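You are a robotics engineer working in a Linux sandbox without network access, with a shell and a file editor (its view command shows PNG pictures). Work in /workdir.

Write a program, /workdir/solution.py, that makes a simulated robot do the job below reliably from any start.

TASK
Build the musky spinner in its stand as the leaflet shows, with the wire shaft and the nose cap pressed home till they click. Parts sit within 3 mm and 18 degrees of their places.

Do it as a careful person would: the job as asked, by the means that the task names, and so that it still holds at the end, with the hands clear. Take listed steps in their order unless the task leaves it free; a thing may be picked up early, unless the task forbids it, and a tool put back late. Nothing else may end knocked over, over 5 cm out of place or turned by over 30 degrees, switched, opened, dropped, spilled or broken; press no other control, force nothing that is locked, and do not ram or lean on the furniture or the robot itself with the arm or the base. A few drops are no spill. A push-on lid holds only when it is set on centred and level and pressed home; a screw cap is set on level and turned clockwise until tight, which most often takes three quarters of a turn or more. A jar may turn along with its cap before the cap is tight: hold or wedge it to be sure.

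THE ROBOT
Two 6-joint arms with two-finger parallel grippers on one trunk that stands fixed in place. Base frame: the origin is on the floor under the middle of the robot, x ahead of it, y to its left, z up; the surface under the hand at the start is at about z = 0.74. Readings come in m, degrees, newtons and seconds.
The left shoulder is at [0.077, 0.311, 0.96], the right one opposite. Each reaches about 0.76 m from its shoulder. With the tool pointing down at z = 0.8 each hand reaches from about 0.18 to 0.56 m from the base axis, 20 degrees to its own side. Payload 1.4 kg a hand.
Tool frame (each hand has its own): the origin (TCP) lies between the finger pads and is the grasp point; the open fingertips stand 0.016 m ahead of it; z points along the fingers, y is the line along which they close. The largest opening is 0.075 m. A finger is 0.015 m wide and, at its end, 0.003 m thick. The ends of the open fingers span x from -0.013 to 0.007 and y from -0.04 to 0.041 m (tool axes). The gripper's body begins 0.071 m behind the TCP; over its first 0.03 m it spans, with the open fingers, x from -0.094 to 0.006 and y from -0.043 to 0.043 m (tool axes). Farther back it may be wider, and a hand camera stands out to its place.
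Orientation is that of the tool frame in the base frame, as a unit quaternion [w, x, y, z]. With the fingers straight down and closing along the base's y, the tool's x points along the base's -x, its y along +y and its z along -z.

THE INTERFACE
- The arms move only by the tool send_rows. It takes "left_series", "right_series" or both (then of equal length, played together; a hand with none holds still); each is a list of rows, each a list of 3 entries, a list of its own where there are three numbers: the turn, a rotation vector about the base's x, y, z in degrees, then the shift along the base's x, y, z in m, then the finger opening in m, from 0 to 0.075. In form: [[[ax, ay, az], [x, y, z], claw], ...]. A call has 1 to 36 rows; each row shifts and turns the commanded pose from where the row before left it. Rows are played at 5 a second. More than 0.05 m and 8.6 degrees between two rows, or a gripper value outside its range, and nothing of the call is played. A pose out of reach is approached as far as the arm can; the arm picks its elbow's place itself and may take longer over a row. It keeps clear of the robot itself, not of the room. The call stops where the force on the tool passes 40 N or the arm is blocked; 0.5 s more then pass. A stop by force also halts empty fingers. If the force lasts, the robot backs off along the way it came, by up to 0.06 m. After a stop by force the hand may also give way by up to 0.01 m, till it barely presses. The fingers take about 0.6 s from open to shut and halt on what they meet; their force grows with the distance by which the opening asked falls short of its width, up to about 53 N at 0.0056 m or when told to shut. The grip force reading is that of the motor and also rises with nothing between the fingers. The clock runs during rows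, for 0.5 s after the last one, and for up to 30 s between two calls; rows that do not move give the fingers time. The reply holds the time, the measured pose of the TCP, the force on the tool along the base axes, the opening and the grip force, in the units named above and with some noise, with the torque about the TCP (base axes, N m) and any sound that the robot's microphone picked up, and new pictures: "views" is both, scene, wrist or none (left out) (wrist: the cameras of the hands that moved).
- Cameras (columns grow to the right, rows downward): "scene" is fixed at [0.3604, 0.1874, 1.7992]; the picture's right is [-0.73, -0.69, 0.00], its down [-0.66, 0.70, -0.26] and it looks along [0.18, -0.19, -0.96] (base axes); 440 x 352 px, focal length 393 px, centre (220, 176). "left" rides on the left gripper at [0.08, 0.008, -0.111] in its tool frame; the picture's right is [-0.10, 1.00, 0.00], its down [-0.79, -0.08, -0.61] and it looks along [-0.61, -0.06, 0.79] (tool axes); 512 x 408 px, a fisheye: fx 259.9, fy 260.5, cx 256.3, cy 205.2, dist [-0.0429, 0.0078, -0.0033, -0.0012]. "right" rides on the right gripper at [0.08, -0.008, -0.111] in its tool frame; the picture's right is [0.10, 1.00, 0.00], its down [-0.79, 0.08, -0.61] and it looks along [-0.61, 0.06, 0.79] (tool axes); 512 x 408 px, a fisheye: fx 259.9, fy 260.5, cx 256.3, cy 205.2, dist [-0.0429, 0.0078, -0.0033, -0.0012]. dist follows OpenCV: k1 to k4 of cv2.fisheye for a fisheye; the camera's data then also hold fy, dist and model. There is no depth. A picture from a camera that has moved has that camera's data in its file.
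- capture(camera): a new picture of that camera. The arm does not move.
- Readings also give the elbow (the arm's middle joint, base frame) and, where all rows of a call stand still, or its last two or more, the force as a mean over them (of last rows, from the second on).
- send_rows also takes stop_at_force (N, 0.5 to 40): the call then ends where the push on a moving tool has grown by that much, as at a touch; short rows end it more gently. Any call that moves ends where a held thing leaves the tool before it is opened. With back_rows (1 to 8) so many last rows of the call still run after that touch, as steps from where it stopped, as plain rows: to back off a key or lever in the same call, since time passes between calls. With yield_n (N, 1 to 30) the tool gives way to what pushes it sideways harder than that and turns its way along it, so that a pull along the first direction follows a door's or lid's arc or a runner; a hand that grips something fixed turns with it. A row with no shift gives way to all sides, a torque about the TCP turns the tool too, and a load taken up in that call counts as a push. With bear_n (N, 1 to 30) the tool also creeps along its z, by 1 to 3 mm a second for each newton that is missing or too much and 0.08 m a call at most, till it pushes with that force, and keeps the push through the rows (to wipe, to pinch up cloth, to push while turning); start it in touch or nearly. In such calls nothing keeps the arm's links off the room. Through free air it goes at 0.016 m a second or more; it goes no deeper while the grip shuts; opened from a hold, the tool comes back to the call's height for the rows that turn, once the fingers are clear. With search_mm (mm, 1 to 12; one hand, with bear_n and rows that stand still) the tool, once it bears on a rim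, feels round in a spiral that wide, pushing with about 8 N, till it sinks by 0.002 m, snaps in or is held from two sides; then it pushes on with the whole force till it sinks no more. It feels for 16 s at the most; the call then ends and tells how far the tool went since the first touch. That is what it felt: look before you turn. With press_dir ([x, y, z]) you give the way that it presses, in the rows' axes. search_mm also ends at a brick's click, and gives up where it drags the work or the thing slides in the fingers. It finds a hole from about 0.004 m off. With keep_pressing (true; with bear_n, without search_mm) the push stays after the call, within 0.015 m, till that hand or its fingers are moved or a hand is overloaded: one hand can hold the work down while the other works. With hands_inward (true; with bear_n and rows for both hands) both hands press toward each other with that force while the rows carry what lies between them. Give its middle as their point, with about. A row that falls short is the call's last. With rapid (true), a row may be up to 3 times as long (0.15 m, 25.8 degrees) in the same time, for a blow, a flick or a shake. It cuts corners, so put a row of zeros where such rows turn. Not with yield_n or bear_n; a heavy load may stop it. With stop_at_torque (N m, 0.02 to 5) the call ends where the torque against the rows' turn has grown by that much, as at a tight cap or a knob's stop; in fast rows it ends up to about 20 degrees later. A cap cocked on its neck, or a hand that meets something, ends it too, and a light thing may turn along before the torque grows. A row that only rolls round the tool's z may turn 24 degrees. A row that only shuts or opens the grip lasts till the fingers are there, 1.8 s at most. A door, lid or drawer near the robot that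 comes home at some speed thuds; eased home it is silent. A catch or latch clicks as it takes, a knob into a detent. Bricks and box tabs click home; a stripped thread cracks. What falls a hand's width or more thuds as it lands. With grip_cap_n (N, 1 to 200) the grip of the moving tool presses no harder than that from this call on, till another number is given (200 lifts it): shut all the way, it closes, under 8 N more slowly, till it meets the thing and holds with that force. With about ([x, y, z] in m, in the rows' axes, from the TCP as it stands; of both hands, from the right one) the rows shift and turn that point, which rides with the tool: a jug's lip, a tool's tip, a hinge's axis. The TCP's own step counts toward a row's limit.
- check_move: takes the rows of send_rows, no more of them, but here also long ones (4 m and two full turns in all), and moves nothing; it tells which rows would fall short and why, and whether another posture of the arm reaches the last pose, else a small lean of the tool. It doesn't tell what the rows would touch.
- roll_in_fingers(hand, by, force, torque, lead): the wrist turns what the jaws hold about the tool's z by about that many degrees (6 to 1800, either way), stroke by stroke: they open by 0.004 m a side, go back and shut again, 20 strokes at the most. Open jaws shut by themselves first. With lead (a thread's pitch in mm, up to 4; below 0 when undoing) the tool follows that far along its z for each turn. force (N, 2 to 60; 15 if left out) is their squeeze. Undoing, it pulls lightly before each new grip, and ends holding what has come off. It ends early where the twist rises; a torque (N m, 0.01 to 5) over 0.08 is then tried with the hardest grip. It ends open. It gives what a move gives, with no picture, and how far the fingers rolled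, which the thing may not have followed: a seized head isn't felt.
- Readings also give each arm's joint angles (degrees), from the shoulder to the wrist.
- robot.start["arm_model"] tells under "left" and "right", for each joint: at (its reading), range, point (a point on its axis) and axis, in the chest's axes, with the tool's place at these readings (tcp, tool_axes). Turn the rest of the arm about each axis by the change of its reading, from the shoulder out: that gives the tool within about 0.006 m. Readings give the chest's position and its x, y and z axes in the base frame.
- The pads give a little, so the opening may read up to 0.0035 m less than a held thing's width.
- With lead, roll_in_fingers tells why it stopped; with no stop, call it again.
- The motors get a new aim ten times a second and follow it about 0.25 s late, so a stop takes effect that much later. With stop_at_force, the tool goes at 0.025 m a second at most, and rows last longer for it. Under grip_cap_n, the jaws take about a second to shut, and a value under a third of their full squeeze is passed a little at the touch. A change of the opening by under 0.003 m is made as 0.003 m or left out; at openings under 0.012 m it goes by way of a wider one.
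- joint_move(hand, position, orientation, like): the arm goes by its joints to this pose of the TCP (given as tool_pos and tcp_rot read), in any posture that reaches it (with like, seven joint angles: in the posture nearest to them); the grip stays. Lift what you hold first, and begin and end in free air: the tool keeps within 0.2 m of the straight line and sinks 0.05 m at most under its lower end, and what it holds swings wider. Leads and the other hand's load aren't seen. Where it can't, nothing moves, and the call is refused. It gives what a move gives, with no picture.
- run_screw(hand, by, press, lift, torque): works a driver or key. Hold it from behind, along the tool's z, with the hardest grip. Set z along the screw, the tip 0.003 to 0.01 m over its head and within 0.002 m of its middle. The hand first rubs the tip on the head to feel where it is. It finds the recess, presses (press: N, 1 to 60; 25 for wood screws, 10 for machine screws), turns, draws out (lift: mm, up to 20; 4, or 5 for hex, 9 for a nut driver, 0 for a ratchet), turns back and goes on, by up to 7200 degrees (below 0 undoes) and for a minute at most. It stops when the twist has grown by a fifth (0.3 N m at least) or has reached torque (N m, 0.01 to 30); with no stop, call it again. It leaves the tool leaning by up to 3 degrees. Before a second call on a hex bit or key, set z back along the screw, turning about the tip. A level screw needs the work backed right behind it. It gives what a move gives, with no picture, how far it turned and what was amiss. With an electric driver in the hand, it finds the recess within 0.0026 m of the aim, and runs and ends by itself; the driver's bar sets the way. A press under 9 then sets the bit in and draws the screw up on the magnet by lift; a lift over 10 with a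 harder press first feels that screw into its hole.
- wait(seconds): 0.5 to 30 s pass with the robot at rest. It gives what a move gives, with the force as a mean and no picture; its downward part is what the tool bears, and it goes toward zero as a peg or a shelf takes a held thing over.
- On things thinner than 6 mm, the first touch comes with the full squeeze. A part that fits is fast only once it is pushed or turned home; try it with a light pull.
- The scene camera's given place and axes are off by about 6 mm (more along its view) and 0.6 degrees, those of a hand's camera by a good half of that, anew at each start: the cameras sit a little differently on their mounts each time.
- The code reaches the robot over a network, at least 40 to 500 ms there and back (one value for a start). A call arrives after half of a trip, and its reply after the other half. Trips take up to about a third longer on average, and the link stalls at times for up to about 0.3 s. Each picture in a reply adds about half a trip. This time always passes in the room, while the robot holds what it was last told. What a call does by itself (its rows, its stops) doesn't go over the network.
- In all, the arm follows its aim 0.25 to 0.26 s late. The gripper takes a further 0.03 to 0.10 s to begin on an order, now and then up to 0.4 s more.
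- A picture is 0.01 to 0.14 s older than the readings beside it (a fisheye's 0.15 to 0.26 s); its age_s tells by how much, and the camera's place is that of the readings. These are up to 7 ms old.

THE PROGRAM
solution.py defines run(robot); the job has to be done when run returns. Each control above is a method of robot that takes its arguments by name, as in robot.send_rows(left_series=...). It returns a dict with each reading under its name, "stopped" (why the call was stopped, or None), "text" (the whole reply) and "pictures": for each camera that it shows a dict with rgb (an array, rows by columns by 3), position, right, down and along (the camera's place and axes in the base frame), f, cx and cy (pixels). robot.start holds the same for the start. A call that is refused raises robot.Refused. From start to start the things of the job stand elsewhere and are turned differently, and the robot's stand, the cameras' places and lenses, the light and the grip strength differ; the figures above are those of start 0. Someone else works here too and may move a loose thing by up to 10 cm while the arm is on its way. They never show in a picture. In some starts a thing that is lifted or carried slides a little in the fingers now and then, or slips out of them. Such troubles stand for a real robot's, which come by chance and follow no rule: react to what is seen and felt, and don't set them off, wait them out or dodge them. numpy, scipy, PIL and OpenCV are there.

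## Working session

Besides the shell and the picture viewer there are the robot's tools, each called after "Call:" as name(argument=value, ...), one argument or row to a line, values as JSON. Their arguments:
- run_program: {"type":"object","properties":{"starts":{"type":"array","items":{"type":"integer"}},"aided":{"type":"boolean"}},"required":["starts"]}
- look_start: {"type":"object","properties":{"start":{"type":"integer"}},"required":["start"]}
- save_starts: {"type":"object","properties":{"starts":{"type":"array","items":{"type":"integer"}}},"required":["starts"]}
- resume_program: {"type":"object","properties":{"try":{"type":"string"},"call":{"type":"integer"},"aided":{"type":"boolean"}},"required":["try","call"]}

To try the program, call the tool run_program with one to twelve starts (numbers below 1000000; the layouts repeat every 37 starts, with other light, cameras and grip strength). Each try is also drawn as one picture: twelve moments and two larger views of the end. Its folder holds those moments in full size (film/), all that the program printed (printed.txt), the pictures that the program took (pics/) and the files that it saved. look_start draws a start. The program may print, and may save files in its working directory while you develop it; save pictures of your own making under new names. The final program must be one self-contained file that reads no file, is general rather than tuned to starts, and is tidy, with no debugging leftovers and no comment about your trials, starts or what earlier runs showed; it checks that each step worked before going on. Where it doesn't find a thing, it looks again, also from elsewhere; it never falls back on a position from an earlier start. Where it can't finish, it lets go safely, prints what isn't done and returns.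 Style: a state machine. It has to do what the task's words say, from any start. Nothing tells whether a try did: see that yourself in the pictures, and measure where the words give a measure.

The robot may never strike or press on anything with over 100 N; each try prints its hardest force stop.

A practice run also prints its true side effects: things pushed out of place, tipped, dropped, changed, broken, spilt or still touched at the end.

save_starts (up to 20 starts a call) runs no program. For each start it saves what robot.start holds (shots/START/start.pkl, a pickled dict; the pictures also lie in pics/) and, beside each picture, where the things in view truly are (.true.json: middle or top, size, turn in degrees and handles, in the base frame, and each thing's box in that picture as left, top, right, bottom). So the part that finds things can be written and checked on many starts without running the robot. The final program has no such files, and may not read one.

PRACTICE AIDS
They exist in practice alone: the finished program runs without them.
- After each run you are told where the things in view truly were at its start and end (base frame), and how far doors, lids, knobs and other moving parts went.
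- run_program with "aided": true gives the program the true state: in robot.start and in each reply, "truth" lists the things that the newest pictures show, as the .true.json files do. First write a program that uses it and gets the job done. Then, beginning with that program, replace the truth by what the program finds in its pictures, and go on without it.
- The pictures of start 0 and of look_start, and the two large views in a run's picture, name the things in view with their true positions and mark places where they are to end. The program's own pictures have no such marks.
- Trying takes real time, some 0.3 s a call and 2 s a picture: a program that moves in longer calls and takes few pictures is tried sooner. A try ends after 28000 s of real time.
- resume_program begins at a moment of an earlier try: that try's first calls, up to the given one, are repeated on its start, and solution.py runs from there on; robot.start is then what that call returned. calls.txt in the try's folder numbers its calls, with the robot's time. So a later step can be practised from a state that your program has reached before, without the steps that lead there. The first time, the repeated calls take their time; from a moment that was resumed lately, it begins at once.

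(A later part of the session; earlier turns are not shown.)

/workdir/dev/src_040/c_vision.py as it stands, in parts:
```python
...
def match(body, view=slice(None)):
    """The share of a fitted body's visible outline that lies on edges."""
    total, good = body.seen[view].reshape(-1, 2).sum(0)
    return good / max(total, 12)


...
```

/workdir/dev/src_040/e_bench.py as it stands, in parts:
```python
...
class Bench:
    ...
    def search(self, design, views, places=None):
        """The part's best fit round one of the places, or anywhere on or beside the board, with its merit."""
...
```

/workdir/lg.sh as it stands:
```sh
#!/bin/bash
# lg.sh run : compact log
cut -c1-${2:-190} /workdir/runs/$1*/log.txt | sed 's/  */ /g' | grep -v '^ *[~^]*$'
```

Call:
run_program(
  starts=[75,64,99,108,113,78],
  aided=true,
)

```text
start 75: the program ran to its end; ended at 1767 s after 858 calls; force stops 0; side effects: none; picture: runs/042_start75/film.png
truly, at the start (base frame, m): wire stand middle [0.476, -0.031, 0.78], turned 92.0 degrees; silicone skirt middle [0.446, 0.266, 0.773], turned -154.0 degrees; bullet weight middle [0.396, 0.154, 0.774], turned -91.0 degrees; glass bead middle [0.38, -0.106, 0.769], turned -91.0 degrees; brass body middle [0.418, 0.223, 0.776], turned -91.0 degrees; glass bead middle [0.378, -0.176, 0.769], turned -91.0 degrees; large twin spoon middle [0.587, -0.205, 0.775], turned -117.0 degrees; glass bead middle [0.45, -0.107, 0.769], turned -91.0 degrees; glass bead middle [0.448, -0.177, 0.769], turned -91.0 degrees; small twin spoon middle [0.419, 0.152, 0.76], turned -171.0 degrees; wire shaft middle [0.576, 0.145, 0.865], turned -91.0 degrees; nose cap middle [0.476, 0.162, 0.776], turned -91.0 degrees; spinner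 kit board middle [0.483, 0.022, 0.77], turned -91.0 degrees; folded teal t-shirt middle [0.482, -0.402, 0.792], turned -90.0 degrees; folded teal t-shirt middle [0.487, -0.407, 0.771], turned -89.0 degrees; folded teal t-shirt middle [0.489, -0.403, 0.75], turned -91.0 degrees
truly, at the end (base frame, m): wire stand middle [0.39, 0.006, 0.78], turned 87.0 degrees; silicone skirt middle [0.39, 0.006, 0.847], turned 162.0 degrees; bullet weight middle [0.39, 0.007, 0.882], turned -104.0 degrees; glass bead middle [0.39, 0.006, 0.899], turned -80.0 degrees; brass body middle [0.39, 0.006, 0.918], turned -149.0 degrees; glass bead middle [0.39, 0.007, 0.937], turned -80.0 degrees; large twin spoon middle [0.39, 0.006, 0.932], turned -92.0 degrees; glass bead middle [0.39, 0.006, 0.964], turned -64.0 degrees; glass bead middle [0.39, 0.007, 0.976], turned -51.0 degrees; small twin spoon middle [0.39, 0.006, 0.977], turned 89.0 degrees; wire shaft middle [0.39, 0.006, 0.903], turned -73.0 degrees; nose cap middle [0.39, 0.006, 1.015], turned -93.0 degrees; folded teal t-shirt middle [0.482, -0.402, 0.792], turned -90.0 degrees; folded teal t-shirt middle [0.487, -0.407, 0.771], turned -89.0 degrees; teal t-shirt middle [0.476, 0.464, 0.779], its own corners (two of the hem, then the upper outer ends) [[0.471, 0.383, 0.746], [0.453, 0.459, 0.745], [0.574, 0.481, 0.745], [0.403, 0.403, 0.747]], the middle of its top edge [0.529, 0.556, 0.746], 17% lying open; folded teal t-shirt middle [0.489, -0.403, 0.75], turned -91.0 degrees
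fetch: stopped in row 6 (right hand): the held thing left the tool; the commanded pose is now the measured one
The spinner is built.

start 64: the program ran to its end; ended at 1626 s after 819 calls; force stops 0; side effects: none; picture: runs/042_start64/film.png
truly, at the start (base frame, m): wire stand middle [0.39, 0.129, 0.78], turned 126.0 degrees; silicone skirt middle [0.622, 0.381, 0.773], turned -157.0 degrees; bullet weight middle [0.4, 0.27, 0.774], turned -92.0 degrees; glass bead middle [0.38, 0.011, 0.769], turned -92.0 degrees; brass body middle [0.422, 0.34, 0.776], turned -92.0 degrees; glass bead middle [0.377, -0.059, 0.769], turned -92.0 degrees; large twin spoon middle [0.618, -0.056, 0.775], turned 98.0 degrees; glass bead middle [0.45, 0.008, 0.769], turned -92.0 degrees; glass bead middle [0.447, -0.062, 0.769], turned -92.0 degrees; small twin spoon middle [0.519, 0.043, 0.76], turned -176.0 degrees; wire shaft middle [0.579, 0.259, 0.865], turned -92.0 degrees; nose cap middle [0.48, 0.277, 0.776], turned -92.0 degrees; teal t-shirt middle [0.476, 0.564, 0.779], its own corners (two of the hem, then the upper outer ends) [[0.471, 0.483, 0.746], [0.453, 0.559, 0.745], [0.574, 0.581, 0.745], [0.403, 0.503, 0.747]], the middle of its top edge [0.529, 0.656, 0.746], 17% lying open; shallow basket middle [0.486, 0.555, 0.78], turned 0.0 degrees; folded teal t-shirt middle [0.482, -0.302, 0.792], turned -90.0 degrees; spinner kit board middle [0.485, 0.137, 0.77], turned -92.0 degrees
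truly, at the end (base frame, m): wire stand middle [0.377, 0.096, 0.78], turned 126.0 degrees; silicone skirt middle [0.376, 0.096, 0.847], turned 170.0 degrees; bullet weight middle [0.377, 0.096, 0.882], turned -160.0 degrees; glass bead middle [0.377, 0.095, 0.899], turned -68.0 degrees; large twin spoon middle [0.377, 0.095, 0.932], turned -92.0 degrees; small twin spoon middle [0.377, 0.095, 0.977], turned 88.0 degrees; wire shaft middle [0.377, 0.096, 0.903], turned -123.0 degrees; nose cap middle [0.377, 0.096, 1.015], turned -83.0 degrees; folded teal t-shirt middle [0.482, -0.302, 0.792], turned -90.0 degrees; folded teal t-shirt middle [0.487, -0.307, 0.771], turned -89.0 degrees; folded teal t-shirt middle [0.489, -0.303, 0.75], turned -91.0 degrees; teal t-shirt middle [0.476, 0.564, 0.779], its own corners (two of the hem, then the upper outer ends) [[0.471, 0.483, 0.746], [0.453, 0.559, 0.745], [0.574, 0.581, 0.745], [0.403, 0.503, 0.747]], the middle of its top edge [0.529, 0.656, 0.746], 17% lying open; shallow basket middle [0.486, 0.555, 0.78], turned 0.0 degrees; spinner kit board middle [0.485, 0.137, 0.77], turned -92.0 degrees
The spinner is built.

start 99: the program ran to its end; ended at 1565 s after 825 calls; force stops 0; side effects: none; picture: runs/042_start99/film.png
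truly, at the start (base frame, m): wire stand middle [0.364, 0.142, 0.78], turned 16.0 degrees; silicone skirt middle [0.272, 0.355, 0.773], turned -160.0 degrees; bullet weight middle [0.303, 0.253, 0.774], turned -90.0 degrees; glass bead middle [0.294, -0.007, 0.769], turned -90.0 degrees; brass body middle [0.323, 0.323, 0.776], turned -90.0 degrees; glass bead middle [0.295, -0.077, 0.769], turned -90.0 degrees; large twin spoon middle [0.56, -0.088, 0.759], turned -178.0 degrees; glass bead middle [0.364, -0.007, 0.769], turned -90.0 degrees; glass bead middle [0.365, -0.077, 0.769], turned -90.0 degrees; small twin spoon middle [0.476, 0.174, 0.76], turned -120.0 degrees; wire shaft middle [0.483, 0.249, 0.865], turned -90.0 degrees; nose cap middle [0.383, 0.263, 0.776], turned -90.0 degrees; spinner kit board middle [0.394, 0.123, 0.77], turned -90.0 degrees; folded teal t-shirt middle [0.382, -0.302, 0.792], turned -90.0 degrees; folded teal t-shirt middle [0.386, -0.307, 0.771], turned -89.0 degrees; folded teal t-shirt middle [0.389, -0.303, 0.75], turned -91.0 degrees
truly, at the end (base frame, m): wire stand middle [0.385, 0.072, 0.78], turned 18.0 degrees; silicone skirt middle [0.385, 0.072, 0.847], turned 167.0 degrees; bullet weight middle [0.385, 0.072, 0.882], turned -107.0 degrees; glass bead middle [0.385, 0.072, 0.899], turned -44.0 degrees; brass body middle [0.385, 0.072, 0.918], turned 173.0 degrees; glass bead middle [0.385, 0.071, 0.937], turned -51.0 degrees; large twin spoon middle [0.385, 0.071, 0.932], turned -89.0 degrees; glass bead middle [0.384, 0.072, 0.964], turned -67.0 degrees; glass bead middle [0.384, 0.072, 0.976], turned -68.0 degrees; small twin spoon middle [0.385, 0.071, 0.977], turned 93.0 degrees; wire shaft middle [0.385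, 0.072, 0.903], turned -123.0 degrees; nose cap middle [0.385, 0.072, 1.015], turned -80.0 degrees; folded teal t-shirt middle [0.382, -0.302, 0.792], turned -90.0 degrees; folded teal t-shirt middle [0.386, -0.307, 0.771], turned -89.0 degrees; folded teal t-shirt middle [0.389, -0.303, 0.75], turned -91.0 degrees; teal t-shirt middle [0.376, 0.564, 0.779], its own corners (two of the hem, then the upper outer ends) [[0.371, 0.483, 0.746], [0.353, 0.559, 0.745], [0.474, 0.58, 0.745], [0.303, 0.503, 0.747]], the middle of its top edge [0.429, 0.655, 0.746], 17% lying open
The spinner is built.

start 108: the program ran to its end; ended at 1815 s after 970 calls; force stops 0; side effects: none; picture: runs/042_start108/film.png
truly, at the start (base frame, m): wire stand middle [0.484, -0.021, 0.78], turned -28.0 degrees; silicone skirt middle [0.586, 0.211, 0.773], turned -132.0 degrees; bullet weight middle [0.457, 0.124, 0.774], turned -91.0 degrees; glass bead middle [0.444, -0.136, 0.769], turned -91.0 degrees; brass body middle [0.478, 0.194, 0.776], turned -91.0 degrees; glass bead middle [0.444, -0.205, 0.769], turned -68.0 degrees; large twin spoon middle [0.431, -0.223, 0.764], turned 96.0 degrees; glass bead middle [0.514, -0.136, 0.769], turned -91.0 degrees; glass bead middle [0.513, -0.206, 0.769], turned -91.0 degrees; small twin spoon middle [0.708, -0.017, 0.756], turned 7.0 degrees; wire shaft middle [0.637, 0.117, 0.865], turned -91.0 degrees; nose cap middle [0.537, 0.133, 0.776], turned -91.0 degrees; teal t-shirt middle [0.526, 0.414, 0.779], its own corners (two of the hem, then the upper outer ends) [[0.521, 0.333, 0.746], [0.503, 0.409, 0.745], [0.624, 0.43, 0.745], [0.453, 0.353, 0.747]], the middle of its top edge [0.579, 0.505, 0.746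], 17% lying open; shallow basket middle [0.536, 0.405, 0.78], turned 0.0 degrees; folded teal t-shirt middle [0.532, -0.452, 0.792], turned -90.0 degrees; folded teal t-shirt middle [0.536, -0.457, 0.771], turned -89.0 degrees
truly, at the end (base frame, m): wire stand middle [0.483, -0.021, 0.78], turned -28.0 degrees; silicone skirt middle [0.483, -0.022, 0.847], turned -155.0 degrees; bullet weight middle [0.484, -0.021, 0.882], turned -150.0 degrees; glass bead middle [0.484, -0.021, 0.899], turned -48.0 degrees; brass body middle [0.483, -0.021, 0.918], turned -110.0 degrees; glass bead middle [0.483, -0.021, 0.937], turned 0.0 degrees; large twin spoon middle [0.484, -0.021, 0.932], turned 90.0 degrees; glass bead middle [0.484, -0.021, 0.964], turned -99.0 degrees; glass bead middle [0.483, -0.022, 0.976], turned -60.0 degrees; small twin spoon middle [0.483, -0.022, 0.977], turned 90.0 degrees; wire shaft middle [0.483, -0.021, 0.903], turned -93.0 degrees; nose cap middle [0.483, -0.021, 1.015], turned -100.0 degrees; folded teal t-shirt middle [0.532, -0.452, 0.792], turned -90.0 degrees; teal t-shirt middle [0.526, 0.414, 0.779], its own corners (two of the hem, then the upper outer ends) [[0.521, 0.333, 0.746], [0.503, 0.409, 0.745], [0.624, 0.43, 0.745], [0.453, 0.353, 0.747]], the middle of its top edge [0.579, 0.505, 0.746], 17% lying open; folded teal t-shirt middle [0.536, -0.457, 0.771], turned -89.0 degrees; shallow basket middle [0.536, 0.405, 0.78], turned 0.0 degrees
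choose: the skirt is not where it was
release: the left arm cannot reach
The spinner is built.

start 113: the program ran to its end; ended at 1612 s after 804 calls; force stops 0; side effects: none; picture: runs/042_start113/film.png
truly, at the start (base frame, m): wire stand middle [0.441, 0.127, 0.78], turned -51.0 degrees; silicone skirt middle [0.588, 0.397, 0.773], turned -109.0 degrees; bullet weight middle [0.394, 0.255, 0.774], turned -92.0 degrees; glass bead middle [0.377, -0.004, 0.769], turned -92.0 degrees; brass body middle [0.416, 0.325, 0.776], turned -92.0 degrees; glass bead middle [0.375, -0.074, 0.769], turned -92.0 degrees; large twin spoon middle [0.581, -0.124, 0.775], turned -47.0 degrees; glass bead middle [0.447, -0.006, 0.769], turned -92.0 degrees; glass bead middle [0.445, -0.076, 0.769], turned -92.0 degrees; small twin spoon middle [0.642, 0.003, 0.756], turned 160.0 degrees; wire shaft middle [0.574, 0.245, 0.865], turned -92.0 degrees; nose cap middle [0.474, 0.263, 0.776], turned -92.0 degrees; teal t-shirt middle [0.476, 0.564, 0.779], its own corners (two of the hem, then the upper outer ends) [[0.471, 0.483, 0.746], [0.453, 0.559, 0.745], [0.574, 0.58, 0.745], [0.403, 0.503, 0.747]], the middle of its top edge [0.529, 0.655, 0.746], 17% lying open; folded teal t-shirt middle [0.482, -0.302, 0.792], turned -90.0 degrees; shallow basket middle [0.486, 0.555, 0.78], turned 0.0 degrees; folded teal t-shirt middle [0.486, -0.307, 0.771], turned -89.0 degrees
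truly, at the end (base frame, m): wire stand middle [0.398, 0.069, 0.78], turned -44.0 degrees; silicone skirt middle [0.398, 0.068, 0.847], turned 152.0 degrees; bullet weight middle [0.398, 0.069, 0.882], turned -93.0 degrees; glass bead middle [0.398, 0.068, 0.899], turned -69.0 degrees; brass body middle [0.398, 0.068, 0.918], turned 177.0 degrees; glass bead middle [0.398, 0.069, 0.937], turned -84.0 degrees; large twin spoon middle [0.398, 0.068, 0.932], turned -92.0 degrees; glass bead middle [0.398, 0.069, 0.964], turned -92.0 degrees; glass bead middle [0.398, 0.068, 0.976], turned -63.0 degrees; small twin spoon middle [0.399, 0.069, 0.977], turned 89.0 degrees; wire shaft middle [0.398, 0.069, 0.903], turned -112.0 degrees; nose cap middle [0.398, 0.069, 1.015], turned -79.0 degrees; folded teal t-shirt middle [0.482, -0.302, 0.792], turned -90.0 degrees; folded teal t-shirt middle [0.486, -0.307, 0.771], turned -89.0 degrees; folded teal t-shirt middle [0.489, -0.303, 0.75], turned -91.0 degrees; teal t-shirt middle [0.476, 0.564, 0.779], its own corners (two of the hem, then the upper outer ends) [[0.471, 0.483, 0.746], [0.453, 0.559, 0.745], [0.574, 0.58, 0.745], [0.403, 0.503, 0.747]], the middle of its top edge [0.529, 0.655, 0.746], 17% lying open
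The spinner is built.

start 78: the program ran to its end; ended at 1524 s after 837 calls; force stops 0; side effects: none; picture: runs/042_start78/film.png
truly, at the start (base frame, m): wire stand middle [0.493, 0.098, 0.78], turned 162.0 degrees; silicone skirt middle [0.487, 0.343, 0.773], turned -162.0 degrees; bullet weight middle [0.44, 0.22, 0.774], turned -89.0 degrees; glass bead middle [0.437, -0.04, 0.769], turned -89.0 degrees; brass body middle [0.459, 0.29, 0.776], turned -89.0 degrees; glass bead middle [0.439, -0.11, 0.769], turned -89.0 degrees; large twin spoon middle [0.522, -0.177, 0.775], turned 172.0 degrees; glass bead middle [0.507, -0.039, 0.769], turned -89.0 degrees; glass bead middle [0.509, -0.109, 0.769], turned -89.0 degrees; small twin spoon middle [0.614, 0.287, 0.761], turned -17.0 degrees; wire shaft middle [0.621, 0.219, 0.865], turned -89.0 degrees; nose cap middle [0.52, 0.232, 0.776], turned -89.0 degrees; folded teal t-shirt middle [0.532, -0.352, 0.792], turned -90.0 degrees; folded teal t-shirt middle [0.536, -0.357, 0.771], turned -89.0 degrees; teal t-shirt middle [0.526, 0.514, 0.779], its own corners (two of the hem, then the upper outer ends) [[0.521, 0.433, 0.746], [0.503, 0.509, 0.745], [0.624, 0.53, 0.745], [0.453, 0.453, 0.747]], the middle of its top edge [0.579, 0.605, 0.746], 17% lying open; folded teal t-shirt middle [0.539, -0.353, 0.75], turned -91.0 degrees
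truly, at the end (base frame, m): wire stand middle [0.423, 0.04, 0.78], turned 161.0 degrees; silicone skirt middle [0.424, 0.04, 0.847], turned 153.0 degrees; bullet weight middle [0.423, 0.039, 0.882], turned -101.0 degrees; glass bead middle [0.424, 0.04, 0.899], turned -106.0 degrees; brass body middle [0.424, 0.04, 0.918], turned -151.0 degrees; glass bead middle [0.423, 0.04, 0.937], turned -48.0 degrees; large twin spoon middle [0.424, 0.04, 0.932], turned 92.0 degrees; glass bead middle [0.424, 0.04, 0.964], turned -73.0 degrees; glass bead middle [0.424, 0.04, 0.976], turned -71.0 degrees; small twin spoon middle [0.423, 0.04, 0.977], turned -86.0 degrees; wire shaft middle [0.423, 0.04, 0.903], turned 171.0 degrees; nose cap middle [0.423, 0.04, 1.015], turned -89.0 degrees; folded teal t-shirt middle [0.532, -0.352, 0.792], turned -90.0 degrees; folded teal t-shirt middle [0.536, -0.357, 0.771], turned -89.0 degrees; teal t-shirt middle [0.526, 0.514, 0.779], its own corners (two of the hem, then the upper outer ends) [[0.521, 0.433, 0.746], [0.503, 0.509, 0.745], [0.624, 0.53, 0.745], [0.453, 0.453, 0.747]], the middle of its top edge [0.579, 0.605, 0.746], 17% lying open; folded teal t-shirt middle [0.539, -0.353, 0.75], turned -91.0 degrees
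fetch: something is in the way of the left hand
The spinner is built.
```

```bash
cd /workdir && cat > dev/q50.py <<'EOF'
import json, glob, numpy as np
rows=[]
for f in sorted(glob.glob('/workdir/runs/042_*/trials.json')):
    for l in open(f):
        o=json.loads(l); o['run']=f.split('/')[-2][9:]; rows.append(o)
print(len(rows))
def rel(o,k):
    t=o.get(k)
    if not t: return None
    d=np.array(o['depth']); a=np.array([-d[1],d[0]])
    return np.array([np.dot(t[:2],d),np.dot(t[:2],a)])
f=lambda v:'   -    -  ' if v is None else '%5.1f %5.1f'%tuple(v[:2])
for o in sorted(rows,key=lambda o:(o['part'].split()[-1],o['on'])):
    if 'side' not in o: continue
    s=np.array(o['side']); d=np.array(o['deep'])
    print('%-4s%4d %-11s %s L%2.0f T%d bias%5.1f | true bef %s down %s aft %s | down %5.1f %5.1f %5.1f st%d | side %4.1f (dd %4.1f) deep %4.1f | on %d'%(o['run'],o['n'],o['part'][:11],o['hand'][0],o['lean'],o['trial'],o['bias'],f(rel(o,'true_before')),f(rel(o,'true_down')),f(rel(o,'true_after')),*o['down'],'stirred' in o,s[0,1]-s[1,1],s[2,0],d[0,0]-d[1,0],o['on']))
EOF
python3 dev/q50.py | grep -v bead | cut -c1-190 | head -90
```

```text
142
108  228 first red b r L50 T1 bias -7.0 | true bef  -8.9   1.1 down  -8.0   0.5 aft  -9.7  -2.0 | down   0.0   0.3  -6.8 st0 | side  6.8 (dd -0.2) deep  8.4 | on 0
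108  247 first red b r L50 T1 bias -4.7 | true bef  -5.8   0.2 down  -7.5   1.3 aft  -7.5  -2.3 | down  -1.9   1.4 -11.4 st0 | side  3.3 (dd -0.3) deep  6.6 | on 0
108  733 second red  r L50 T1 bias -5.7 | true bef  -5.3   1.1 down  -7.5   1.4 aft  -7.5   1.4 | down  -1.0  -0.3  -9.3 st1 | side  3.3 (dd -0.3) deep  5.0 | on 0
108  751 second red  r L50 T1 bias  5.2 | true bef   4.2   0.9 down   7.8   0.9 aft   5.8  -3.9 | down   2.0   0.9 -11.0 st0 | side  3.2 (dd  0.9) deep  5.3 | on 0
113  222 first red b r L50 T1 bias  3.4 | true bef   3.6   0.3 down   7.0  -0.8 aft   5.9  -4.2 | down   2.9  -0.8  -6.1 st0 | side  6.0 (dd -0.7) deep  4.1 | on 0
113  623 second red  r L50 T1 bias -5.0 | true bef  -4.8   1.3 down  -7.2  -0.6 aft  -6.9  -4.2 | down  -2.2  -1.0  -9.4 st1 | side  7.1 (dd  0.7) deep  6.6 | on 0
64   264 first red b r L50 T1 bias -5.6 | true bef  -6.2   1.5 down  -7.0   0.9 aft  -9.7  -3.8 | down  -1.0   0.9  -8.4 st0 | side  6.6 (dd  0.5) deep  8.1 | on 0
64   645 second red  r L50 T1 bias  4.9 | true bef   5.8   0.7 down   7.0  -0.9 aft   7.0  -0.9 | down   0.7  -0.1  -6.5 st0 | side  6.2 (dd -0.1) deep  4.1 | on 0
75   254 first red b l L50 T1 bias  7.2 | true bef   5.7  -0.1 down   7.0  -1.6 aft   7.0  -3.0 | down   1.4  -0.5  -8.7 st0 | side  5.5 (dd -0.3) deep  4.8 | on 0
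75   279 first red b l L50 T1 bias  6.8 | true bef   5.0   0.6 down   7.0  -1.6 aft   6.2  -5.1 | down   1.7  -0.5  -7.2 st0 | side  6.7 (dd -0.0) deep  5.7 | on 0
75   672 second red  r L50 T1 bias -7.5 | true bef  -7.8   0.6 down  -7.1  -0.1 aft  -9.9  -1.6 | down  -0.4  -0.1  -8.1 st0 | side  7.7 (dd -0.5) deep  7.4 | on 0
78   246 first red b r L50 T1 bias -5.4 | true bef  -6.4   0.6 down  -7.8   0.5 aft  -8.5   1.2 | down  -1.6   0.3 -10.1 st0 | side  9.1 (dd  0.1) deep  6.3 | on 0
78   639 second red  r L50 T1 bias  7.0 | true bef   5.7   0.2 down   7.8  -0.5 aft   7.1  -2.6 | down   1.8  -0.1  -8.4 st0 | side  7.0 (dd -0.3) deep  5.1 | on 0
99   253 first red b l L50 T1 bias  5.3 | true bef   4.4   0.5 down   6.4  -0.6 aft   6.3  -4.2 | down   2.7  -0.3  -5.1 st0 | side  5.2 (dd -0.4) deep  4.0 | on 0
99   272 first red b l L50 T1 bias -4.8 | true bef  -6.4   0.7 down  -7.2   0.1 aft  -8.6  -3.2 | down  -1.3   0.1  -9.4 st0 | side  9.3 (dd -0.5) deep  6.7 | on 0
99   626 second red  l L50 T1 bias -5.4 | true bef  -5.8  -0.2 down  -7.2   0.1 aft  -8.3  -1.9 | down  -1.4  -0.3  -8.7 st1 | side  7.7 (dd  0.2) deep  6.8 | on 0
99   646 second red  l L50 T1 bias  5.8 | true bef   5.8   0.2 down   6.4  -0.6 aft   7.2  -0.1 | down   1.5  -0.3  -7.4 st0 | side  4.2 (dd -0.2) deep  2.9 | on 0
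108  268 first red b r L50 T0 bias  0.0 | true bef  -0.8   0.5 down  -0.3   1.4 aft  -1.4  -0.3 | down   0.5   0.3  -7.4 st0 | side  2.9 (dd -0.4) deep  3.5 | on 1
108  768 second red  r L50 T0 bias  0.0 | true bef  -0.3   1.4 down  -0.8   0.6 aft   0.0   0.0 | down  -0.1   0.6  -8.3 st0 | side  2.3 (dd  0.3) deep  3.6 | on 1
113  245 first red b r L50 T1 bias -2.7 | true bef  -3.4   1.1 down   0.0   0.0 aft  -0.8  -0.6 | down   1.5  -1.0  -6.8 st1 | side  2.1 (dd  0.0) deep  3.2 | on 1
113  265 first red b r L50 T0 bias  0.0 | true bef   0.0   0.0 down   0.0   0.0 aft   0.0   0.0 | down  -0.5   0.1  -9.5 st0 | side  2.8 (dd  0.2) deep  2.8 | on 1
113  645 second red  r L50 T0 bias  0.0 | true bef  -0.6   0.8 down   0.0   0.0 aft  -0.2  -1.4 | down  -0.0   0.7  -7.7 st0 | side  3.2 (dd -0.6) deep  3.0 | on 1
64   290 first red b r L50 T0 bias  0.0 | true bef  -0.6   0.8 down  -1.4   0.2 aft  -1.4   0.2 | down  -0.9  -0.9  -7.8 st1 | side  2.8 (dd  0.6) deep  3.7 | on 1
64   677 second red  r L50 T0 bias  0.0 | true bef   0.8   0.6 down   0.8   0.6 aft   0.8   0.6 | down  -0.7  -0.5  -7.7 st0 | side  3.1 (dd -0.4) deep  3.3 | on 1
75   300 first red b l L50 T0 bias  0.0 | true bef  -1.4   0.0 down  -1.4   0.0 aft   0.0   0.0 | down   0.8   0.0  -8.9 st0 | side  3.0 (dd  0.2) deep  3.9 | on 1
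75   698 second red  r L50 T0 bias  0.0 | true bef   0.0   0.0 down  -0.7   0.7 aft   0.0   0.0 | down  -0.6   0.1  -8.5 st0 | side  3.0 (dd -0.1) deep  2.9 | on 1
78   265 first red b r L50 T0 bias  0.0 | true bef  -0.0   1.4 down  -0.7   0.7 aft   0.0   0.0 | down   0.1   0.1  -9.5 st0 | side  3.4 (dd -0.1) deep  3.6 | on 1
78   656 second red  r L50 T1 bias  4.1 | true bef   2.1   0.8 down   0.7   0.7 aft   0.7   0.7 | down  -2.2  -0.1 -11.3 st0 | side  3.0 (dd -0.1) deep  3.0 | on 1
78   675 second red  r L50 T0 bias  0.0 | true bef  -2.1   0.6 down  -0.7  -0.7 aft  -0.7  -0.7 | down   0.4  -0.6  -7.3 st0 | side  3.2 (dd  0.4) deep  3.0 | on 1
99   291 first red b l L50 T0 bias  0.0 | true bef  -1.4   0.3 down  -1.4   0.3 aft  -0.8  -0.5 | down  -0.0   0.1  -8.8 st0 | side  3.0 (dd  0.1) deep  3.4 | on 1
99   665 second red  l L50 T0 bias  0.0 | true bef   0.0   0.0 down   0.0   0.0 aft  -0.8  -0.5 | down   0.3  -0.2  -9.3 st0 | side  3.0 (dd -0.6) deep  3.3 | on 1
108  306 brass body  l L50 T1 bias  5.3 | true bef   4.9  -0.7 down   7.1  -0.1 aft   5.7   1.4 | down   1.9   0.2  -7.1 st0 | side  1.8 (dd -0.7) deep  5.0 | on 0
113  311 brass body  l L50 T1 bias  5.6 | true bef   6.4   0.6 down   6.4  -0.8 aft   5.6  -4.3 | down   1.4  -0.2  -6.1 st0 | side  7.9 (dd -0.9) deep  6.1 | on 0
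64   339 brass body  l L50 T1 bias -5.3 | true bef  -4.5  -0.4 down  -8.1  -0.2 aft  -9.3   3.7 | down  -2.4   0.5 -10.7 st0 | side  5.8 (dd  0.6) deep  6.0 | on 0
75   338 brass body  l L50 T1 bias -6.6 | true bef  -6.4  -0.5 down  -6.4  -0.5 aft -10.0  -4.0 | down  -0.0  -0.5  -7.3 st0 | side  7.8 (dd -0.3) deep  7.8 | on 0
78   304 brass body  l L50 T1 bias  3.7 | true bef   3.5  -0.8 down   6.3  -0.8 aft   3.4  -5.0 | down   2.5  -1.2  -6.2 st0 | side  6.8 (dd -0.6) deep  6.2 | on 0
108  323 brass body  l L50 T0 bias  0.0 | true bef  -0.7  -0.7 down  -0.7  -0.7 aft  -0.7  -0.7 | down  -0.2  -0.2  -8.7 st0 | side  3.3 (dd  0.3) deep  3.2 | on 1
113  328 brass body  l L50 T0 bias  0.0 | true bef   0.0   0.0 down  -0.7   0.7 aft   0.0   0.0 | down  -0.2   0.2  -8.3 st0 | side  3.0 (dd  0.1) deep  3.6 | on 1
64   360 brass body  l L50 T0 bias  0.0 | true bef   0.5  -0.9 down   0.0   0.0 aft  -0.3  -1.4 | down  -0.1  -0.3  -7.6 st0 | side  3.1 (dd -0.3) deep  3.8 | on 1
75   355 brass body  l L50 T0 bias  0.0 | true bef   0.0   0.0 down   0.0   0.0 aft   0.0   0.0 | down  -0.1   0.3  -9.2 st0 | side  3.2 (dd  0.2) deep  3.5 | on 1
78   321 brass body  l L50 T0 bias  0.0 | true bef  -0.7  -0.7 down  -0.7   0.7 aft   0.0   0.0 | down  -0.5   0.2  -7.4 st0 | side  3.2 (dd -0.2) deep  4.0 | on 1
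99   338 brass body  l L50 T0 bias  0.0 | true bef  -0.5   0.8 down  -0.8  -0.5 aft   0.5  -0.8 | down   0.1  -0.5  -9.1 st0 | side  3.5 (dd -0.1) deep  4.0 | on 1
113  758 nose cap    l L50 T1 bias  4.4 | true bef   5.6  -1.0 down   7.5   1.5 aft   7.5   1.5 | down   2.0   0.7  -6.8 st0 | side  6.2 (dd -0.0) deep  3.8 | on 0
64   771 nose cap    l L50 T1 bias  7.1 | true bef   8.1   0.2 down   9.1  -1.5 aft   7.1  -3.9 | down   0.4  -1.2  -7.9 st0 | side  8.4 (dd  0.0) deep  5.9 | on 0
108  939 nose cap    l L50 T0 bias  0.0 | true bef   1.4  -0.0 down   0.7  -0.7 aft   0.0   0.0 | down   0.4   0.8  -7.6 st0 | side  2.2 (dd -0.1) deep  2.5 | on 1
113  775 nose cap    l L50 T0 bias  0.0 | true bef   1.4  -0.3 down   0.8   0.6 aft   0.8   0.6 | down  -0.5  -1.1  -8.1 st1 | side  2.5 (dd  0.0) deep  4.5 | on 1
64   788 nose cap    l L50 T0 bias  0.0 | true bef   0.9   0.5 down   1.4  -0.3 aft   0.9   0.5 | down   0.2   0.4  -7.9 st0 | side  1.9 (dd  0.2) deep  4.0 | on 1
75   812 nose cap    l L50 T1 bias -6.4 | true bef  -6.3   0.8 down  -1.4   0.0 aft  -1.4   0.0 | down   5.3   0.2  -6.2 st1 | side  2.4 (dd -0.0) deep  4.2 | on 1
75   830 nose cap    l L50 T0 bias  0.0 | true bef   0.0   0.0 down   0.7   0.7 aft   0.7   0.7 | down   1.4   0.1  -7.1 st0 | side  3.0 (dd -0.2) deep  3.7 | on 1
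78   807 nose cap    l L50 T0 bias  0.0 | true bef  -0.7   0.7 down   0.0   0.0 aft   0.0   0.0 | down  -0.1   0.4  -7.3 st0 | side  3.2 (dd  0.8) deep  3.7 | on 1
99   779 nose cap    l L50 T1 bias -3.1 | true bef  -2.8   0.6 down   0.0   0.0 aft   0.0   0.0 | down   3.0  -0.3  -7.3 st0 | side  3.5 (dd -0.8) deep  3.9 | on 1
99   796 nose cap    l L50 T0 bias  0.0 | true bef   0.0   0.0 down   0.5  -0.8 aft   0.5  -0.8 | down   0.9  -0.1  -6.8 st0 | side  2.7 (dd -0.2) deep  4.3 | on 1
108  575 large twin  l L92 T1 bias -6.7 | true bef -10.0  -0.1 down -10.2   0.9 aft -12.8  -2.4 | down  -1.0   0.9  -8.6 st0 | side  7.4 (dd -1.8) deep  6.8 | on 0
113  476 large twin  r L92 T1 bias  7.0 | true bef   7.9  -1.4 down   8.0  -0.4 aft   7.0   0.6 | down   1.2   0.2  -7.2 st0 | side  3.9 (dd -1.1) deep  3.4 | on 0
75   545 large twin  r L91 T1 bias -5.8 | true bef  -6.0   0.5 down  -6.9   1.6 aft  -9.9   1.8 | down   0.1   0.5  -8.2 st0 | side  7.1 (dd -1.1) deep  7.2 | on 0
78   503 large twin  l L89 T1 bias -7.2 | true bef  -6.9  -1.5 down  -8.1   0.4 aft  -9.1   1.3 | down  -0.6   0.4  -7.9 st0 | side  6.8 (dd -0.8) deep  5.9 | on 0
78   741 small twin  l L92 T1 bias  4.9 | true bef   5.0  -0.8 down   7.9   2.4 aft   5.8   4.3 | down   1.1   0.9  -8.8 st1 | side  4.4 (dd -0.8) deep  5.4 | on 0
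99   491 large twin  l L81 T1 bias  2.7 | true bef   3.0   0.1 down   4.8   3.2 aft   4.8   4.2 | down   1.6   1.8  -7.5 st1 | side  3.2 (dd  0.1) deep  4.2 | on 0
108  611 large twin  l L92 T0 bias  1.8 | true bef  -1.0  -0.1 down   0.0   0.0 aft  -1.1   0.9 | down  -0.4  -0.4  -7.6 st1 | side  2.8 (dd -0.1) deep  4.4 | on 1
108  849 small twin  l L103 T0 bias  0.0 | true bef   0.0   0.0 down   0.9   0.3 aft  -0.3   0.9 | down   1.0   0.3  -6.8 st0 | side  2.6 (dd -0.6) deep  5.8 | on 1
108  891 small twin  l L51 T0 bias  0.0 | true bef   0.0   0.0 down   0.7  -0.7 aft   0.0   0.0 | down   0.1  -0.1  -8.9 st0 | side  2.8 (dd -0.5) deep  3.3 | on 1
113  503 large twin  r L92 T0 bias  1.8 | true bef   0.0   1.0 down   0.0   0.0 aft   0.0   0.0 | down   0.1  -0.1  -7.4 st0 | side  2.9 (dd  0.7) deep  3.5 | on 1
113  723 small twin  l L92 T0 bias  0.0 | true bef  -1.0  -0.1 down   0.0   0.0 aft  -1.0  -0.1 | down   0.7  -0.2  -8.2 st0 | side  2.8 (dd -0.0) deep  5.5 | on 1
64   524 large twin  l L89 T0 bias  0.0 | true bef  -2.0  -0.1 down   0.0   0.0 aft  -1.0   1.0 | down   1.4  -0.3  -5.4 st0 | side  2.5 (dd -0.6) deep  5.9 | on 1
64   732 small twin  l L85 T0 bias  0.0 | true bef  -1.0   0.0 down   0.0   0.0 aft  -1.0   0.0 | down   0.2   0.1  -7.2 st0 | side  2.4 (dd -0.5) deep  7.2 | on 1
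75   564 large twin  r L91 T0 bias  0.0 | true bef   0.0   0.0 down   0.0   0.0 aft  -1.0   0.1 | down   0.2   0.0 -11.4 st0 | side  3.0 (dd  0.9) deep  3.8 | on 1
75   772 small twin  l L92 T0 bias  0.0 | true bef   1.0   0.1 down   1.0   0.1 aft  -1.0  -0.1 | down   0.6   0.1  -7.6 st0 | side  3.0 (dd -1.7) deep  3.9 | on 1
78   524 large twin  l L89 T0 bias  0.0 | true bef   0.0   0.0 down   0.1  -1.0 aft   0.0   0.0 | down  -0.1  -0.1  -8.1 st0 | side  2.8 (dd -0.8) deep  4.0 | on 1
78   759 small twin  l L92 T0 bias  0.0 | true bef   1.0   0.0 down   1.0  -1.0 aft   0.0   0.0 | down  -0.2  -0.2 -10.1 st0 | side  3.1 (dd -0.7) deep  4.3 | on 1
99   509 large twin  l L81 T0 bias  0.0 | true bef   0.1  -1.0 down   0.1  -1.0 aft   0.0   0.0 | down   0.1   0.0 -10.1 st0 | side  3.0 (dd -1.5) deep  4.1 | on 1
99   743 small twin  l L84 T0 bias  0.0 | true bef   1.0   0.0 down   0.0   0.0 aft   0.0   0.0 | down  -0.0   0.1  -9.2 st0 | side  3.0 (dd -1.5) deep  4.4 | on 1
99   184 bullet weig r L57 T1 bias  5.6 | true bef   5.6  -0.8 down   8.4  -1.2 aft   8.0   1.0 | down   2.4  -1.2  -6.9 st1 | side  1.1 (dd -0.7) deep  6.2 | on 0
108  184 bullet weig l L57 T0 bias  0.0 | true bef  -4.2   0.0 down  -1.4   0.0 aft  -0.7  -0.7 | down   3.1  -0.8  -5.7 st0 | side  2.5 (dd  0.3) deep  4.7 | on 1
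113  184 bullet weig r L57 T0 bias  0.0 | true bef  -2.2  -0.5 down  -0.8  -0.6 aft  -0.8  -0.6 | down   0.5  -0.3  -8.0 st0 | side  2.4 (dd  0.1) deep  2.9 | on 1
64   224 bullet weig l L57 T0 bias  0.0 | true bef   0.0   0.0 down  -0.9  -0.5 aft  -0.3  -1.4 | down  -0.3   0.0 -10.3 st0 | side  3.1 (dd  0.3) deep  4.1 | on 1
75   214 bullet weig r L57 T0 bias  0.0 | true bef   0.0   0.0 down  -0.7   0.7 aft   0.7  -0.7 | down   0.4   0.8  -8.2 st0 | side  2.9 (dd  0.2) deep  3.9 | on 1
78   197 bullet weig r L57 T0 bias  0.0 | true bef  -0.7   0.7 down  -0.7   0.7 aft  -1.4  -0.1 | down   0.8   0.6  -6.6 st0 | side  3.2 (dd -0.5) deep  3.6 | on 1
99   210 bullet weig r L57 T0 bias  0.0 | true bef  -1.6  -1.2 down  -0.6   0.8 aft   0.0   0.0 | down   0.2   0.8  -8.6 st0 | side  3.1 (dd  0.1) deep  3.3 | on 1
```

```bash
cd /workdir && python3 dev/q50.py | grep bead | cut -c1-190 | head -90
```

```text
108  396 green bead  r L50 T1 bias -7.5 | true bef  -8.5  -0.2 down  -8.5   1.2 aft -10.0   2.6 | down  -0.3   0.0 -10.8 st0 | side  7.2 (dd  0.4) deep  7.7 | on 0
108  417 green bead  r L50 T1 bias  4.2 | true bef   3.5   0.8 down   7.0   1.6 aft   6.4  -2.0 | down   3.4   0.8  -6.5 st0 | side  1.9 (dd -0.3) deep  3.6 | on 0
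108  670 white bead  r L50 T1 bias  7.0 | true bef   7.2   0.0 down   7.8   0.8 aft   8.0  -0.6 | down   0.8   0.8  -5.7 st0 | side  7.9 (dd  0.9) deep  5.5 | on 0
113  370 green bead  l L50 T1 bias -3.9 | true bef  -3.6  -0.0 down  -6.7   2.7 aft  -7.2   3.5 | down  -2.5   1.1 -10.7 st1 | side  3.9 (dd  0.3) deep  6.5 | on 0
113  388 green bead  l L50 T1 bias  6.6 | true bef   6.4  -0.5 down   7.8  -0.7 aft   8.1  -3.0 | down   0.8  -0.3  -8.5 st0 | side  8.9 (dd -0.0) deep  5.0 | on 0
113  544 white bead  r L50 T1 bias  7.4 | true bef   7.8  -0.2 down   7.6  -1.6 aft   7.5  -3.0 | down  -0.4  -1.2  -8.7 st0 | side  3.6 (dd  0.2) deep  6.3 | on 0
113  561 white bead  r L50 T1 bias -6.3 | true bef  -5.6   0.6 down  -7.8   0.2 aft  -7.7   1.6 | down  -1.1   1.1  -7.4 st1 | side  4.0 (dd  0.2) deep  5.8 | on 0
64   401 green bead  l L50 T1 bias  7.3 | true bef   5.8   0.1 down   7.2  -0.3 aft   6.6  -3.0 | down   0.8  -0.5  -7.6 st0 | side  7.2 (dd -0.2) deep  4.8 | on 0
64   418 green bead  l L50 T1 bias -5.0 | true bef  -5.8  -0.1 down  -7.0  -1.9 aft  -9.2  -2.1 | down  -1.3  -0.3  -8.5 st0 | side  4.1 (dd -0.6) deep  5.7 | on 0
64   566 white bead  r L50 T1 bias -6.6 | true bef  -7.2  -0.5 down  -8.4   1.0 aft  -8.8  -1.8 | down  -1.1   1.2  -9.4 st0 | side  7.7 (dd  0.2) deep  7.2 | on 0
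75   397 green bead  l L50 T1 bias -7.4 | true bef  -8.5   0.2 down  -8.5   0.2 aft -12.1  -1.9 | down   0.1  -0.5  -8.6 st0 | side  9.6 (dd -0.3) deep  8.2 | on 0
75   414 green bead  l L50 T1 bias  6.6 | true bef   5.0   0.6 down   7.8   0.5 aft   7.0  -1.6 | down   1.9   1.0  -6.8 st0 | side  3.4 (dd  0.2) deep  5.3 | on 0
75   619 white bead  r L50 T1 bias  4.3 | true bef   4.2   0.1 down   7.1   0.1 aft   7.1  -1.3 | down   2.3  -0.5  -7.3 st0 | side  5.7 (dd  0.2) deep  4.0 | on 0
78   361 green bead  r L50 T1 bias  6.8 | true bef   5.6   1.6 down   7.1   0.2 aft   7.0   1.6 | down   1.7   0.4  -8.6 st0 | side  5.4 (dd -0.1) deep  5.3 | on 0
78   378 green bead  r L50 T1 bias -7.1 | true bef  -9.2   0.4 down  -9.9  -0.3 aft -10.5  -2.5 | down  -0.9  -0.5  -8.0 st1 | side  8.3 (dd  0.2) deep  7.9 | on 0
78   566 white bead  r L50 T1 bias -5.0 | true bef  -5.7  -0.2 down  -7.1  -0.3 aft  -8.5  -0.3 | down  -1.1  -0.5  -9.4 st0 | side  5.5 (dd -0.2) deep  6.2 | on 0
78   583 white bead  r L50 T1 bias -4.9 | true bef  -6.4   0.5 down  -7.8   0.5 aft  -8.4  -1.7 | down  -1.3   0.2  -8.6 st0 | side  6.8 (dd  0.1) deep  6.4 | on 0
99   378 green bead  l L50 T1 bias -3.9 | true bef  -5.8  -0.2 down  -7.2   0.1 aft -10.0   0.7 | down  -1.4   0.3  -8.9 st0 | side  7.7 (dd -0.1) deep  6.1 | on 0
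99   399 green bead  l L50 T1 bias  7.2 | true bef   5.0  -0.3 down   6.7   0.8 aft   7.2  -0.0 | down   1.4   0.3  -5.7 st0 | side  6.8 (dd  0.3) deep  5.0 | on 0
99   551 white bead  r L50 T1 bias -4.8 | true bef  -5.6   0.7 down  -8.0  -1.1 aft  -7.6  -3.3 | down  -2.1  -2.1 -11.0 st1 | side  6.7 (dd  0.4) deep  7.2 | on 0
99   569 white bead  r L50 T1 bias  6.9 | true bef   5.8   0.7 down   7.2   0.5 aft   6.6   1.3 | down   1.1   1.0  -6.4 st0 | side  3.2 (dd -0.3) deep  5.2 | on 0
108  434 green bead  r L50 T0 bias  0.0 | true bef  -0.7   0.7 down  -0.7   0.7 aft   0.0   0.0 | down  -0.3   0.6  -9.4 st0 | side  2.8 (dd  0.6) deep  3.2 | on 1
108  653 white bead  r L50 T1 bias -3.0 | true bef  -4.4   0.5 down  -0.8   0.6 aft  -0.6  -0.8 | down   2.7   0.6  -7.2 st0 | side  2.3 (dd  0.1) deep  3.4 | on 1
108  689 white bead  r L50 T0 bias  0.0 | true bef   0.0   0.0 down   0.3  -1.4 aft   0.8  -0.6 | down   0.2  -1.2  -8.7 st0 | side  3.1 (dd  0.2) deep  3.4 | on 1
113  409 green bead  l L50 T0 bias  0.0 | true bef   0.3   1.4 down   0.6  -0.8 aft   0.6  -0.8 | down  -0.1  -0.5  -8.9 st0 | side  3.2 (dd -0.2) deep  3.1 | on 1
113  579 white bead  r L50 T0 bias  0.0 | true bef   0.0   0.0 down   0.0   0.0 aft   0.0   0.0 | down   0.4   0.2  -7.4 st0 | side  3.2 (dd -0.7) deep  3.0 | on 1
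64   437 green bead  l L50 T0 bias  0.0 | true bef  -0.9  -0.5 down  -0.3  -1.4 aft  -0.3  -1.4 | down   0.4  -0.4  -6.8 st0 | side  3.2 (dd  0.4) deep  3.6 | on 1
64   585 white bead  r L50 T1 bias  2.6 | true bef   2.2   0.4 down   0.0   0.0 aft   0.6  -0.8 | down  -1.5   0.7  -8.8 st0 | side  3.3 (dd  0.1) deep  2.8 | on 1
64   602 white bead  r L50 T0 bias  0.0 | true bef  -1.2   1.6 down  -0.6   0.8 aft  -1.4   0.2 | down  -0.3   1.3  -6.8 st1 | side  2.8 (dd  1.0) deep  3.5 | on 1
75   431 green bead  l L50 T0 bias  0.0 | true bef  -2.1   0.8 down  -0.7   0.7 aft   0.0   0.0 | down   0.7   0.5  -7.8 st0 | side  2.8 (dd -0.1) deep  2.6 | on 1
75   636 white bead  r L50 T0 bias  0.0 | true bef  -0.7   0.7 down   0.0   0.0 aft   0.7   0.7 | down  -0.1   0.4  -7.2 st0 | side  3.1 (dd  0.1) deep  3.5 | on 1
78   398 green bead  r L50 T0 bias  0.0 | true bef  -1.5   1.4 down  -0.7  -0.7 aft  -0.7  -0.7 | down   0.3  -0.2  -8.4 st0 | side  2.7 (dd  0.3) deep  3.5 | on 1
78   602 white bead  r L50 T0 bias  0.0 | true bef  -1.4  -0.0 down  -1.4  -0.0 aft  -0.7  -0.7 | down   0.4  -0.1  -8.2 st0 | side  1.9 (dd  0.1) deep  2.5 | on 1
99   424 green bead  l L50 T0 bias  0.0 | true bef  -2.2  -0.3 down   0.0   0.0 aft   0.0   0.0 | down   1.5  -0.4  -7.9 st0 | side  3.2 (dd  0.2) deep  3.4 | on 1
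99   588 white bead  r L50 T0 bias  0.0 | true bef  -0.8  -0.6 down  -0.8  -0.6 aft   0.0   0.0 | down   0.6  -0.6  -7.6 st0 | side  2.9 (dd -0.5) deep  3.3 | on 1
```

```bash
cd /workdir && ./lg.sh 042_start108 170 | grep -v TEXT | awk '/\[8[2-9][0-9]\]|\[9[01][0-9]\]/' | head -60
```

```text
 [822] held 0.66(134) [ 0.84 -0.01 1.1 -0.54 -2.06 -0.09] opening 10.6
[822] t=1563 cpu=192 offer small twin spoon 
[826] t=1578 cpu=193 align small twin spoon 
 [828] obs foot [ -2.79 0.97 308.51] tilt 4.7 part 0.88(138)/0.90(61) [-0.11 -0.08 -0.05] col 0.68(47)/0.94(199) [ 0.8 -0.13 -1.1 ] w 206 95deg
 [830] obs foot [ 4.15 -2.02 272.63] tilt 1.4 part 0.81(138)/0.39(61) [-0.21 0.02 -0.24] col 0.63(171)/0.91(188) [-0.97 0.51 -0.46] 
 [832] obs foot [ 3.6 -0.03 269.32] tilt 0.2 part 0.82(139)/0.68(59) [-0.59 0.12 -0.53] col 0.68(195)/0.94(185) [-0.03 0.08 0.02] 
 [834] obs foot [ 4.74 -0.41 266.82] tilt 0.2 part 0.80(141)/0.72(58) [-0.22 0.05 -0.2 ] col 0.60(212)/0.94(184) [-0.13 0.04 -0. ] 
 [836] obs foot [ 4.61 -0.37 266.67] tilt 0.2 part 0.80(141)/0.72(58) [-0.07 0.01 -0.05] col 0.62(213)/0.94(184) [ 0.02 -0.1 0.17] 
[836] t=1589 cpu=196 thread small twin spoon 
 [838] STIR 0.0018000000000000002 [-61.17 -15.63 275.31]
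[839] t=1598 cpu=196 align small twin spoon 
 [841] obs foot [ 4.57 -0.11 272.64] tilt 0.2 part 0.78(141)/0.76(59) [ 0.11 -0.01 0.11] col 0.67(176)/0.94(190) [-0.77 -0.88 0.37] w 196 99deg
 [843] obs foot [ -0.11 -0.34 274.85] tilt 0.4 part 0.75(141)/0.65(60) [-0.16 0.04 -0.14] col 0.69(147)/0.95(188) [ 0.37 0.5 -0.02] 
 [845] obs foot [ -0.89 -1.56 273.06] tilt 0.6 part 0.76(141)/0.70(60) [ 0.01 0.02 -0.01] col 0.68(159)/0.92(191) [ 0.21 0.11 -0.1 ] 
 [847] obs foot [ -1.16 -0.76 266.85] tilt 0.4 part 0.77(141)/0.73(59) [ 0.02 -0.01 0.03] col 0.72(199)/0.97(184) [ 0.21 0.15 -0.17] 
 [849] obs foot [ 0.05 0.01 264.05] tilt 0.7 part 0.75(141)/0.73(60) [-0. 0.02 -0.03] col 0.60(224)/0.97(181) [-0.09 0.12 -0. ] 
[849] t=1607 cpu=198 thread small twin spoon 
[859] t=1621 cpu=198 lower small twin spoon 
[860] t=1623 cpu=198 release small twin spoon 
 [861] TROUBLE the left arm cannot reach
[861] t=1624 cpu=198 recover small twin spoon 
[861] t=1624 cpu=198 find small twin spoon 
[861] t=1624 cpu=198 arrange small twin spoon 
[861] t=1624 cpu=198 choose small twin spoon 
 [867] measure small twin spoon 0.89(114)/0.78(111) [-62.45 -14.9 232.55] tilt 0 [-0.04 0.16 -0.95 -0.27 -0.32 -0.26]
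[867] t=1644 cpu=200 fetch small twin spoon left lean 50 cost 0.5 q [35. 16. 89. 24. 84. -0.]
 [869] register 35 [-0.06 0.35 0.05] part 0.74(108) [ 0.12 -0.18 0.08]
 [869] register 35 [-0.06 0.35 0.05] part 0.74(108) [ 0.12 -0.18 0.08]
 [877] held 0.86(122) [-0.21 -0.13 -0.13 0.15 0.4 0.07] opening 10.7
[877] t=1662 cpu=201 offer small twin spoon 
[881] t=1670 cpu=201 align small twin spoon 
 [883] obs foot [ -1.93 -2.66 304.2 ] tilt 0.5 part 0.85(122)/0.21(48) [-0.27 0.27 0.11] col 0.72(118)/0.89(125) [ 0.48 0.61 -0.29] w 203 112deg
 [885] obs foot [ 0.62 -0.39 273.74] tilt 0.6 part 0.87(125)/0.42(71) [-0.49 0.4 0.08] col 0.75(169)/0.86(122) [-0.51 -0.02 0.72] 
 [887] obs foot [ 0.22 1.57 270.79] tilt 0.2 part 0.85(125)/0.37(71) [-0.25 0.22 0.07] col 0.77(176)/0.88(119) [-0.07 -0.16 0.11] 
 [889] obs foot [ 0.68 1.69 267.67] tilt 0.1 part 0.86(125)/0.44(71) [ 0.02 -0.01 0.02] col 0.77(180)/0.86(118) [ 0.09 -0.17 -0.43] 
 [891] obs foot [ -0.69 0.15 267.35] tilt 0.1 part 0.83(125)/0.64(70) [-0.08 0.01 0.03] col 0.75(176)/0.89(119) [-0.1 -0.04 -0.13] 
[891] t=1683 cpu=206 thread small twin spoon 
[901] t=1696 cpu=206 lower small twin spoon 
[902] t=1699 cpu=206 release small twin spoon 
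[904] t=1703 cpu=206 check small twin spoon 
 [906] check 0.85(101)/0.93(80) [-0.46 -0.3 -0.23 0.03 -0.24 0.03] yaw 91
[906] t=1703 cpu=206 choose small twin spoon 
[906] t=1703 cpu=208 fetch nose cap left lean 50 cost 0.7 q [ 14. 33. 121. -23. 76. -8.]
 [908] register 203 [-0.34 0.12 0.51] part 1.00(32) [ 0.21 -0.13 0.03]
 [908] register 203 [-0.34 0.12 0.51] part 1.00(32) [ 0.21 -0.13 0.03]
 [916] held 0.72(18) [-0.8 -0.02 -0.5 0. 0. -0. ] opening 13.0
[916] t=1724 cpu=209 offer nose cap 
```

```bash
cd /workdir && python3 - <<'EOF'
import glob,re,collections,numpy as np
D=collections.defaultdict(list)
for f in sorted(glob.glob('runs/03[489]_*/log.txt')+glob.glob('runs/040_*/log.txt')):
    part=None
    for l in open(f):
        m=re.match(r'\[(\d+)\] t=\S+ cpu=\S+ (\w+) (.*)',l)
        if m: part=m[3].strip()
        m=re.search(r'is_on offset \[\s*([\d.-]+)\s+([\d.-]+)\s*\] tug ([\d.-]+)',l)
        if m and part: D[part.split()[-1]].append((float(m[1]),float(m[3]),f.split('/')[1]))
for k,v in D.items():
    a=np.array([x[0] for x in v]); print(k,len(a),np.percentile(a,[50,80,90,95,99]).round(2),[ (x[0],x[1],x[2][:3]+'_'+x[2][9:]) for x in v if x[0]>2])
EOF
```

```text
shaft 50 [0.84 1.33 1.57 1.78 2.51] [(3.02, 0.0, '034_29')]
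skirt 49 [0.62 0.83 0.92 1.02 1.42] []
weight 53 [0.82 1.37 1.79 2.08 2.41] [(2.25, 4.8, '039_62'), (2.59, 5.7, '040_108'), (2.2, 0.0, '040_85')]
bead 196 [0.84 1.4  1.81 2.07 3.96] [(2.53, 3.6, '034_56'), (2.23, 3.3, '038_45'), (2.22, 2.8, '039_69'), (2.13, 3.1, '040_108'), (2.8, 3.9, '040_75'), (4.09, 3.7, '040_75'), (3.95, 4.7, '040_75'), (3.48, 3.9, '040_75'), (2.14, 5.3, '040_75'), (4.15, 4.2, '040_75'), (2.05, 3.5, '040_85')]
body 48 [0.77 0.95 1.07 1.17 1.47] []
spoon 101 [0.63 1.06 1.26 1.43 2.06] [(2.06, 0.0, '038_44'), (2.04, 0.0, '039_66'), (2.64, 0.0, '040_108')]
cap 47 [0.73 1.06 1.28 1.34 1.53] []
```

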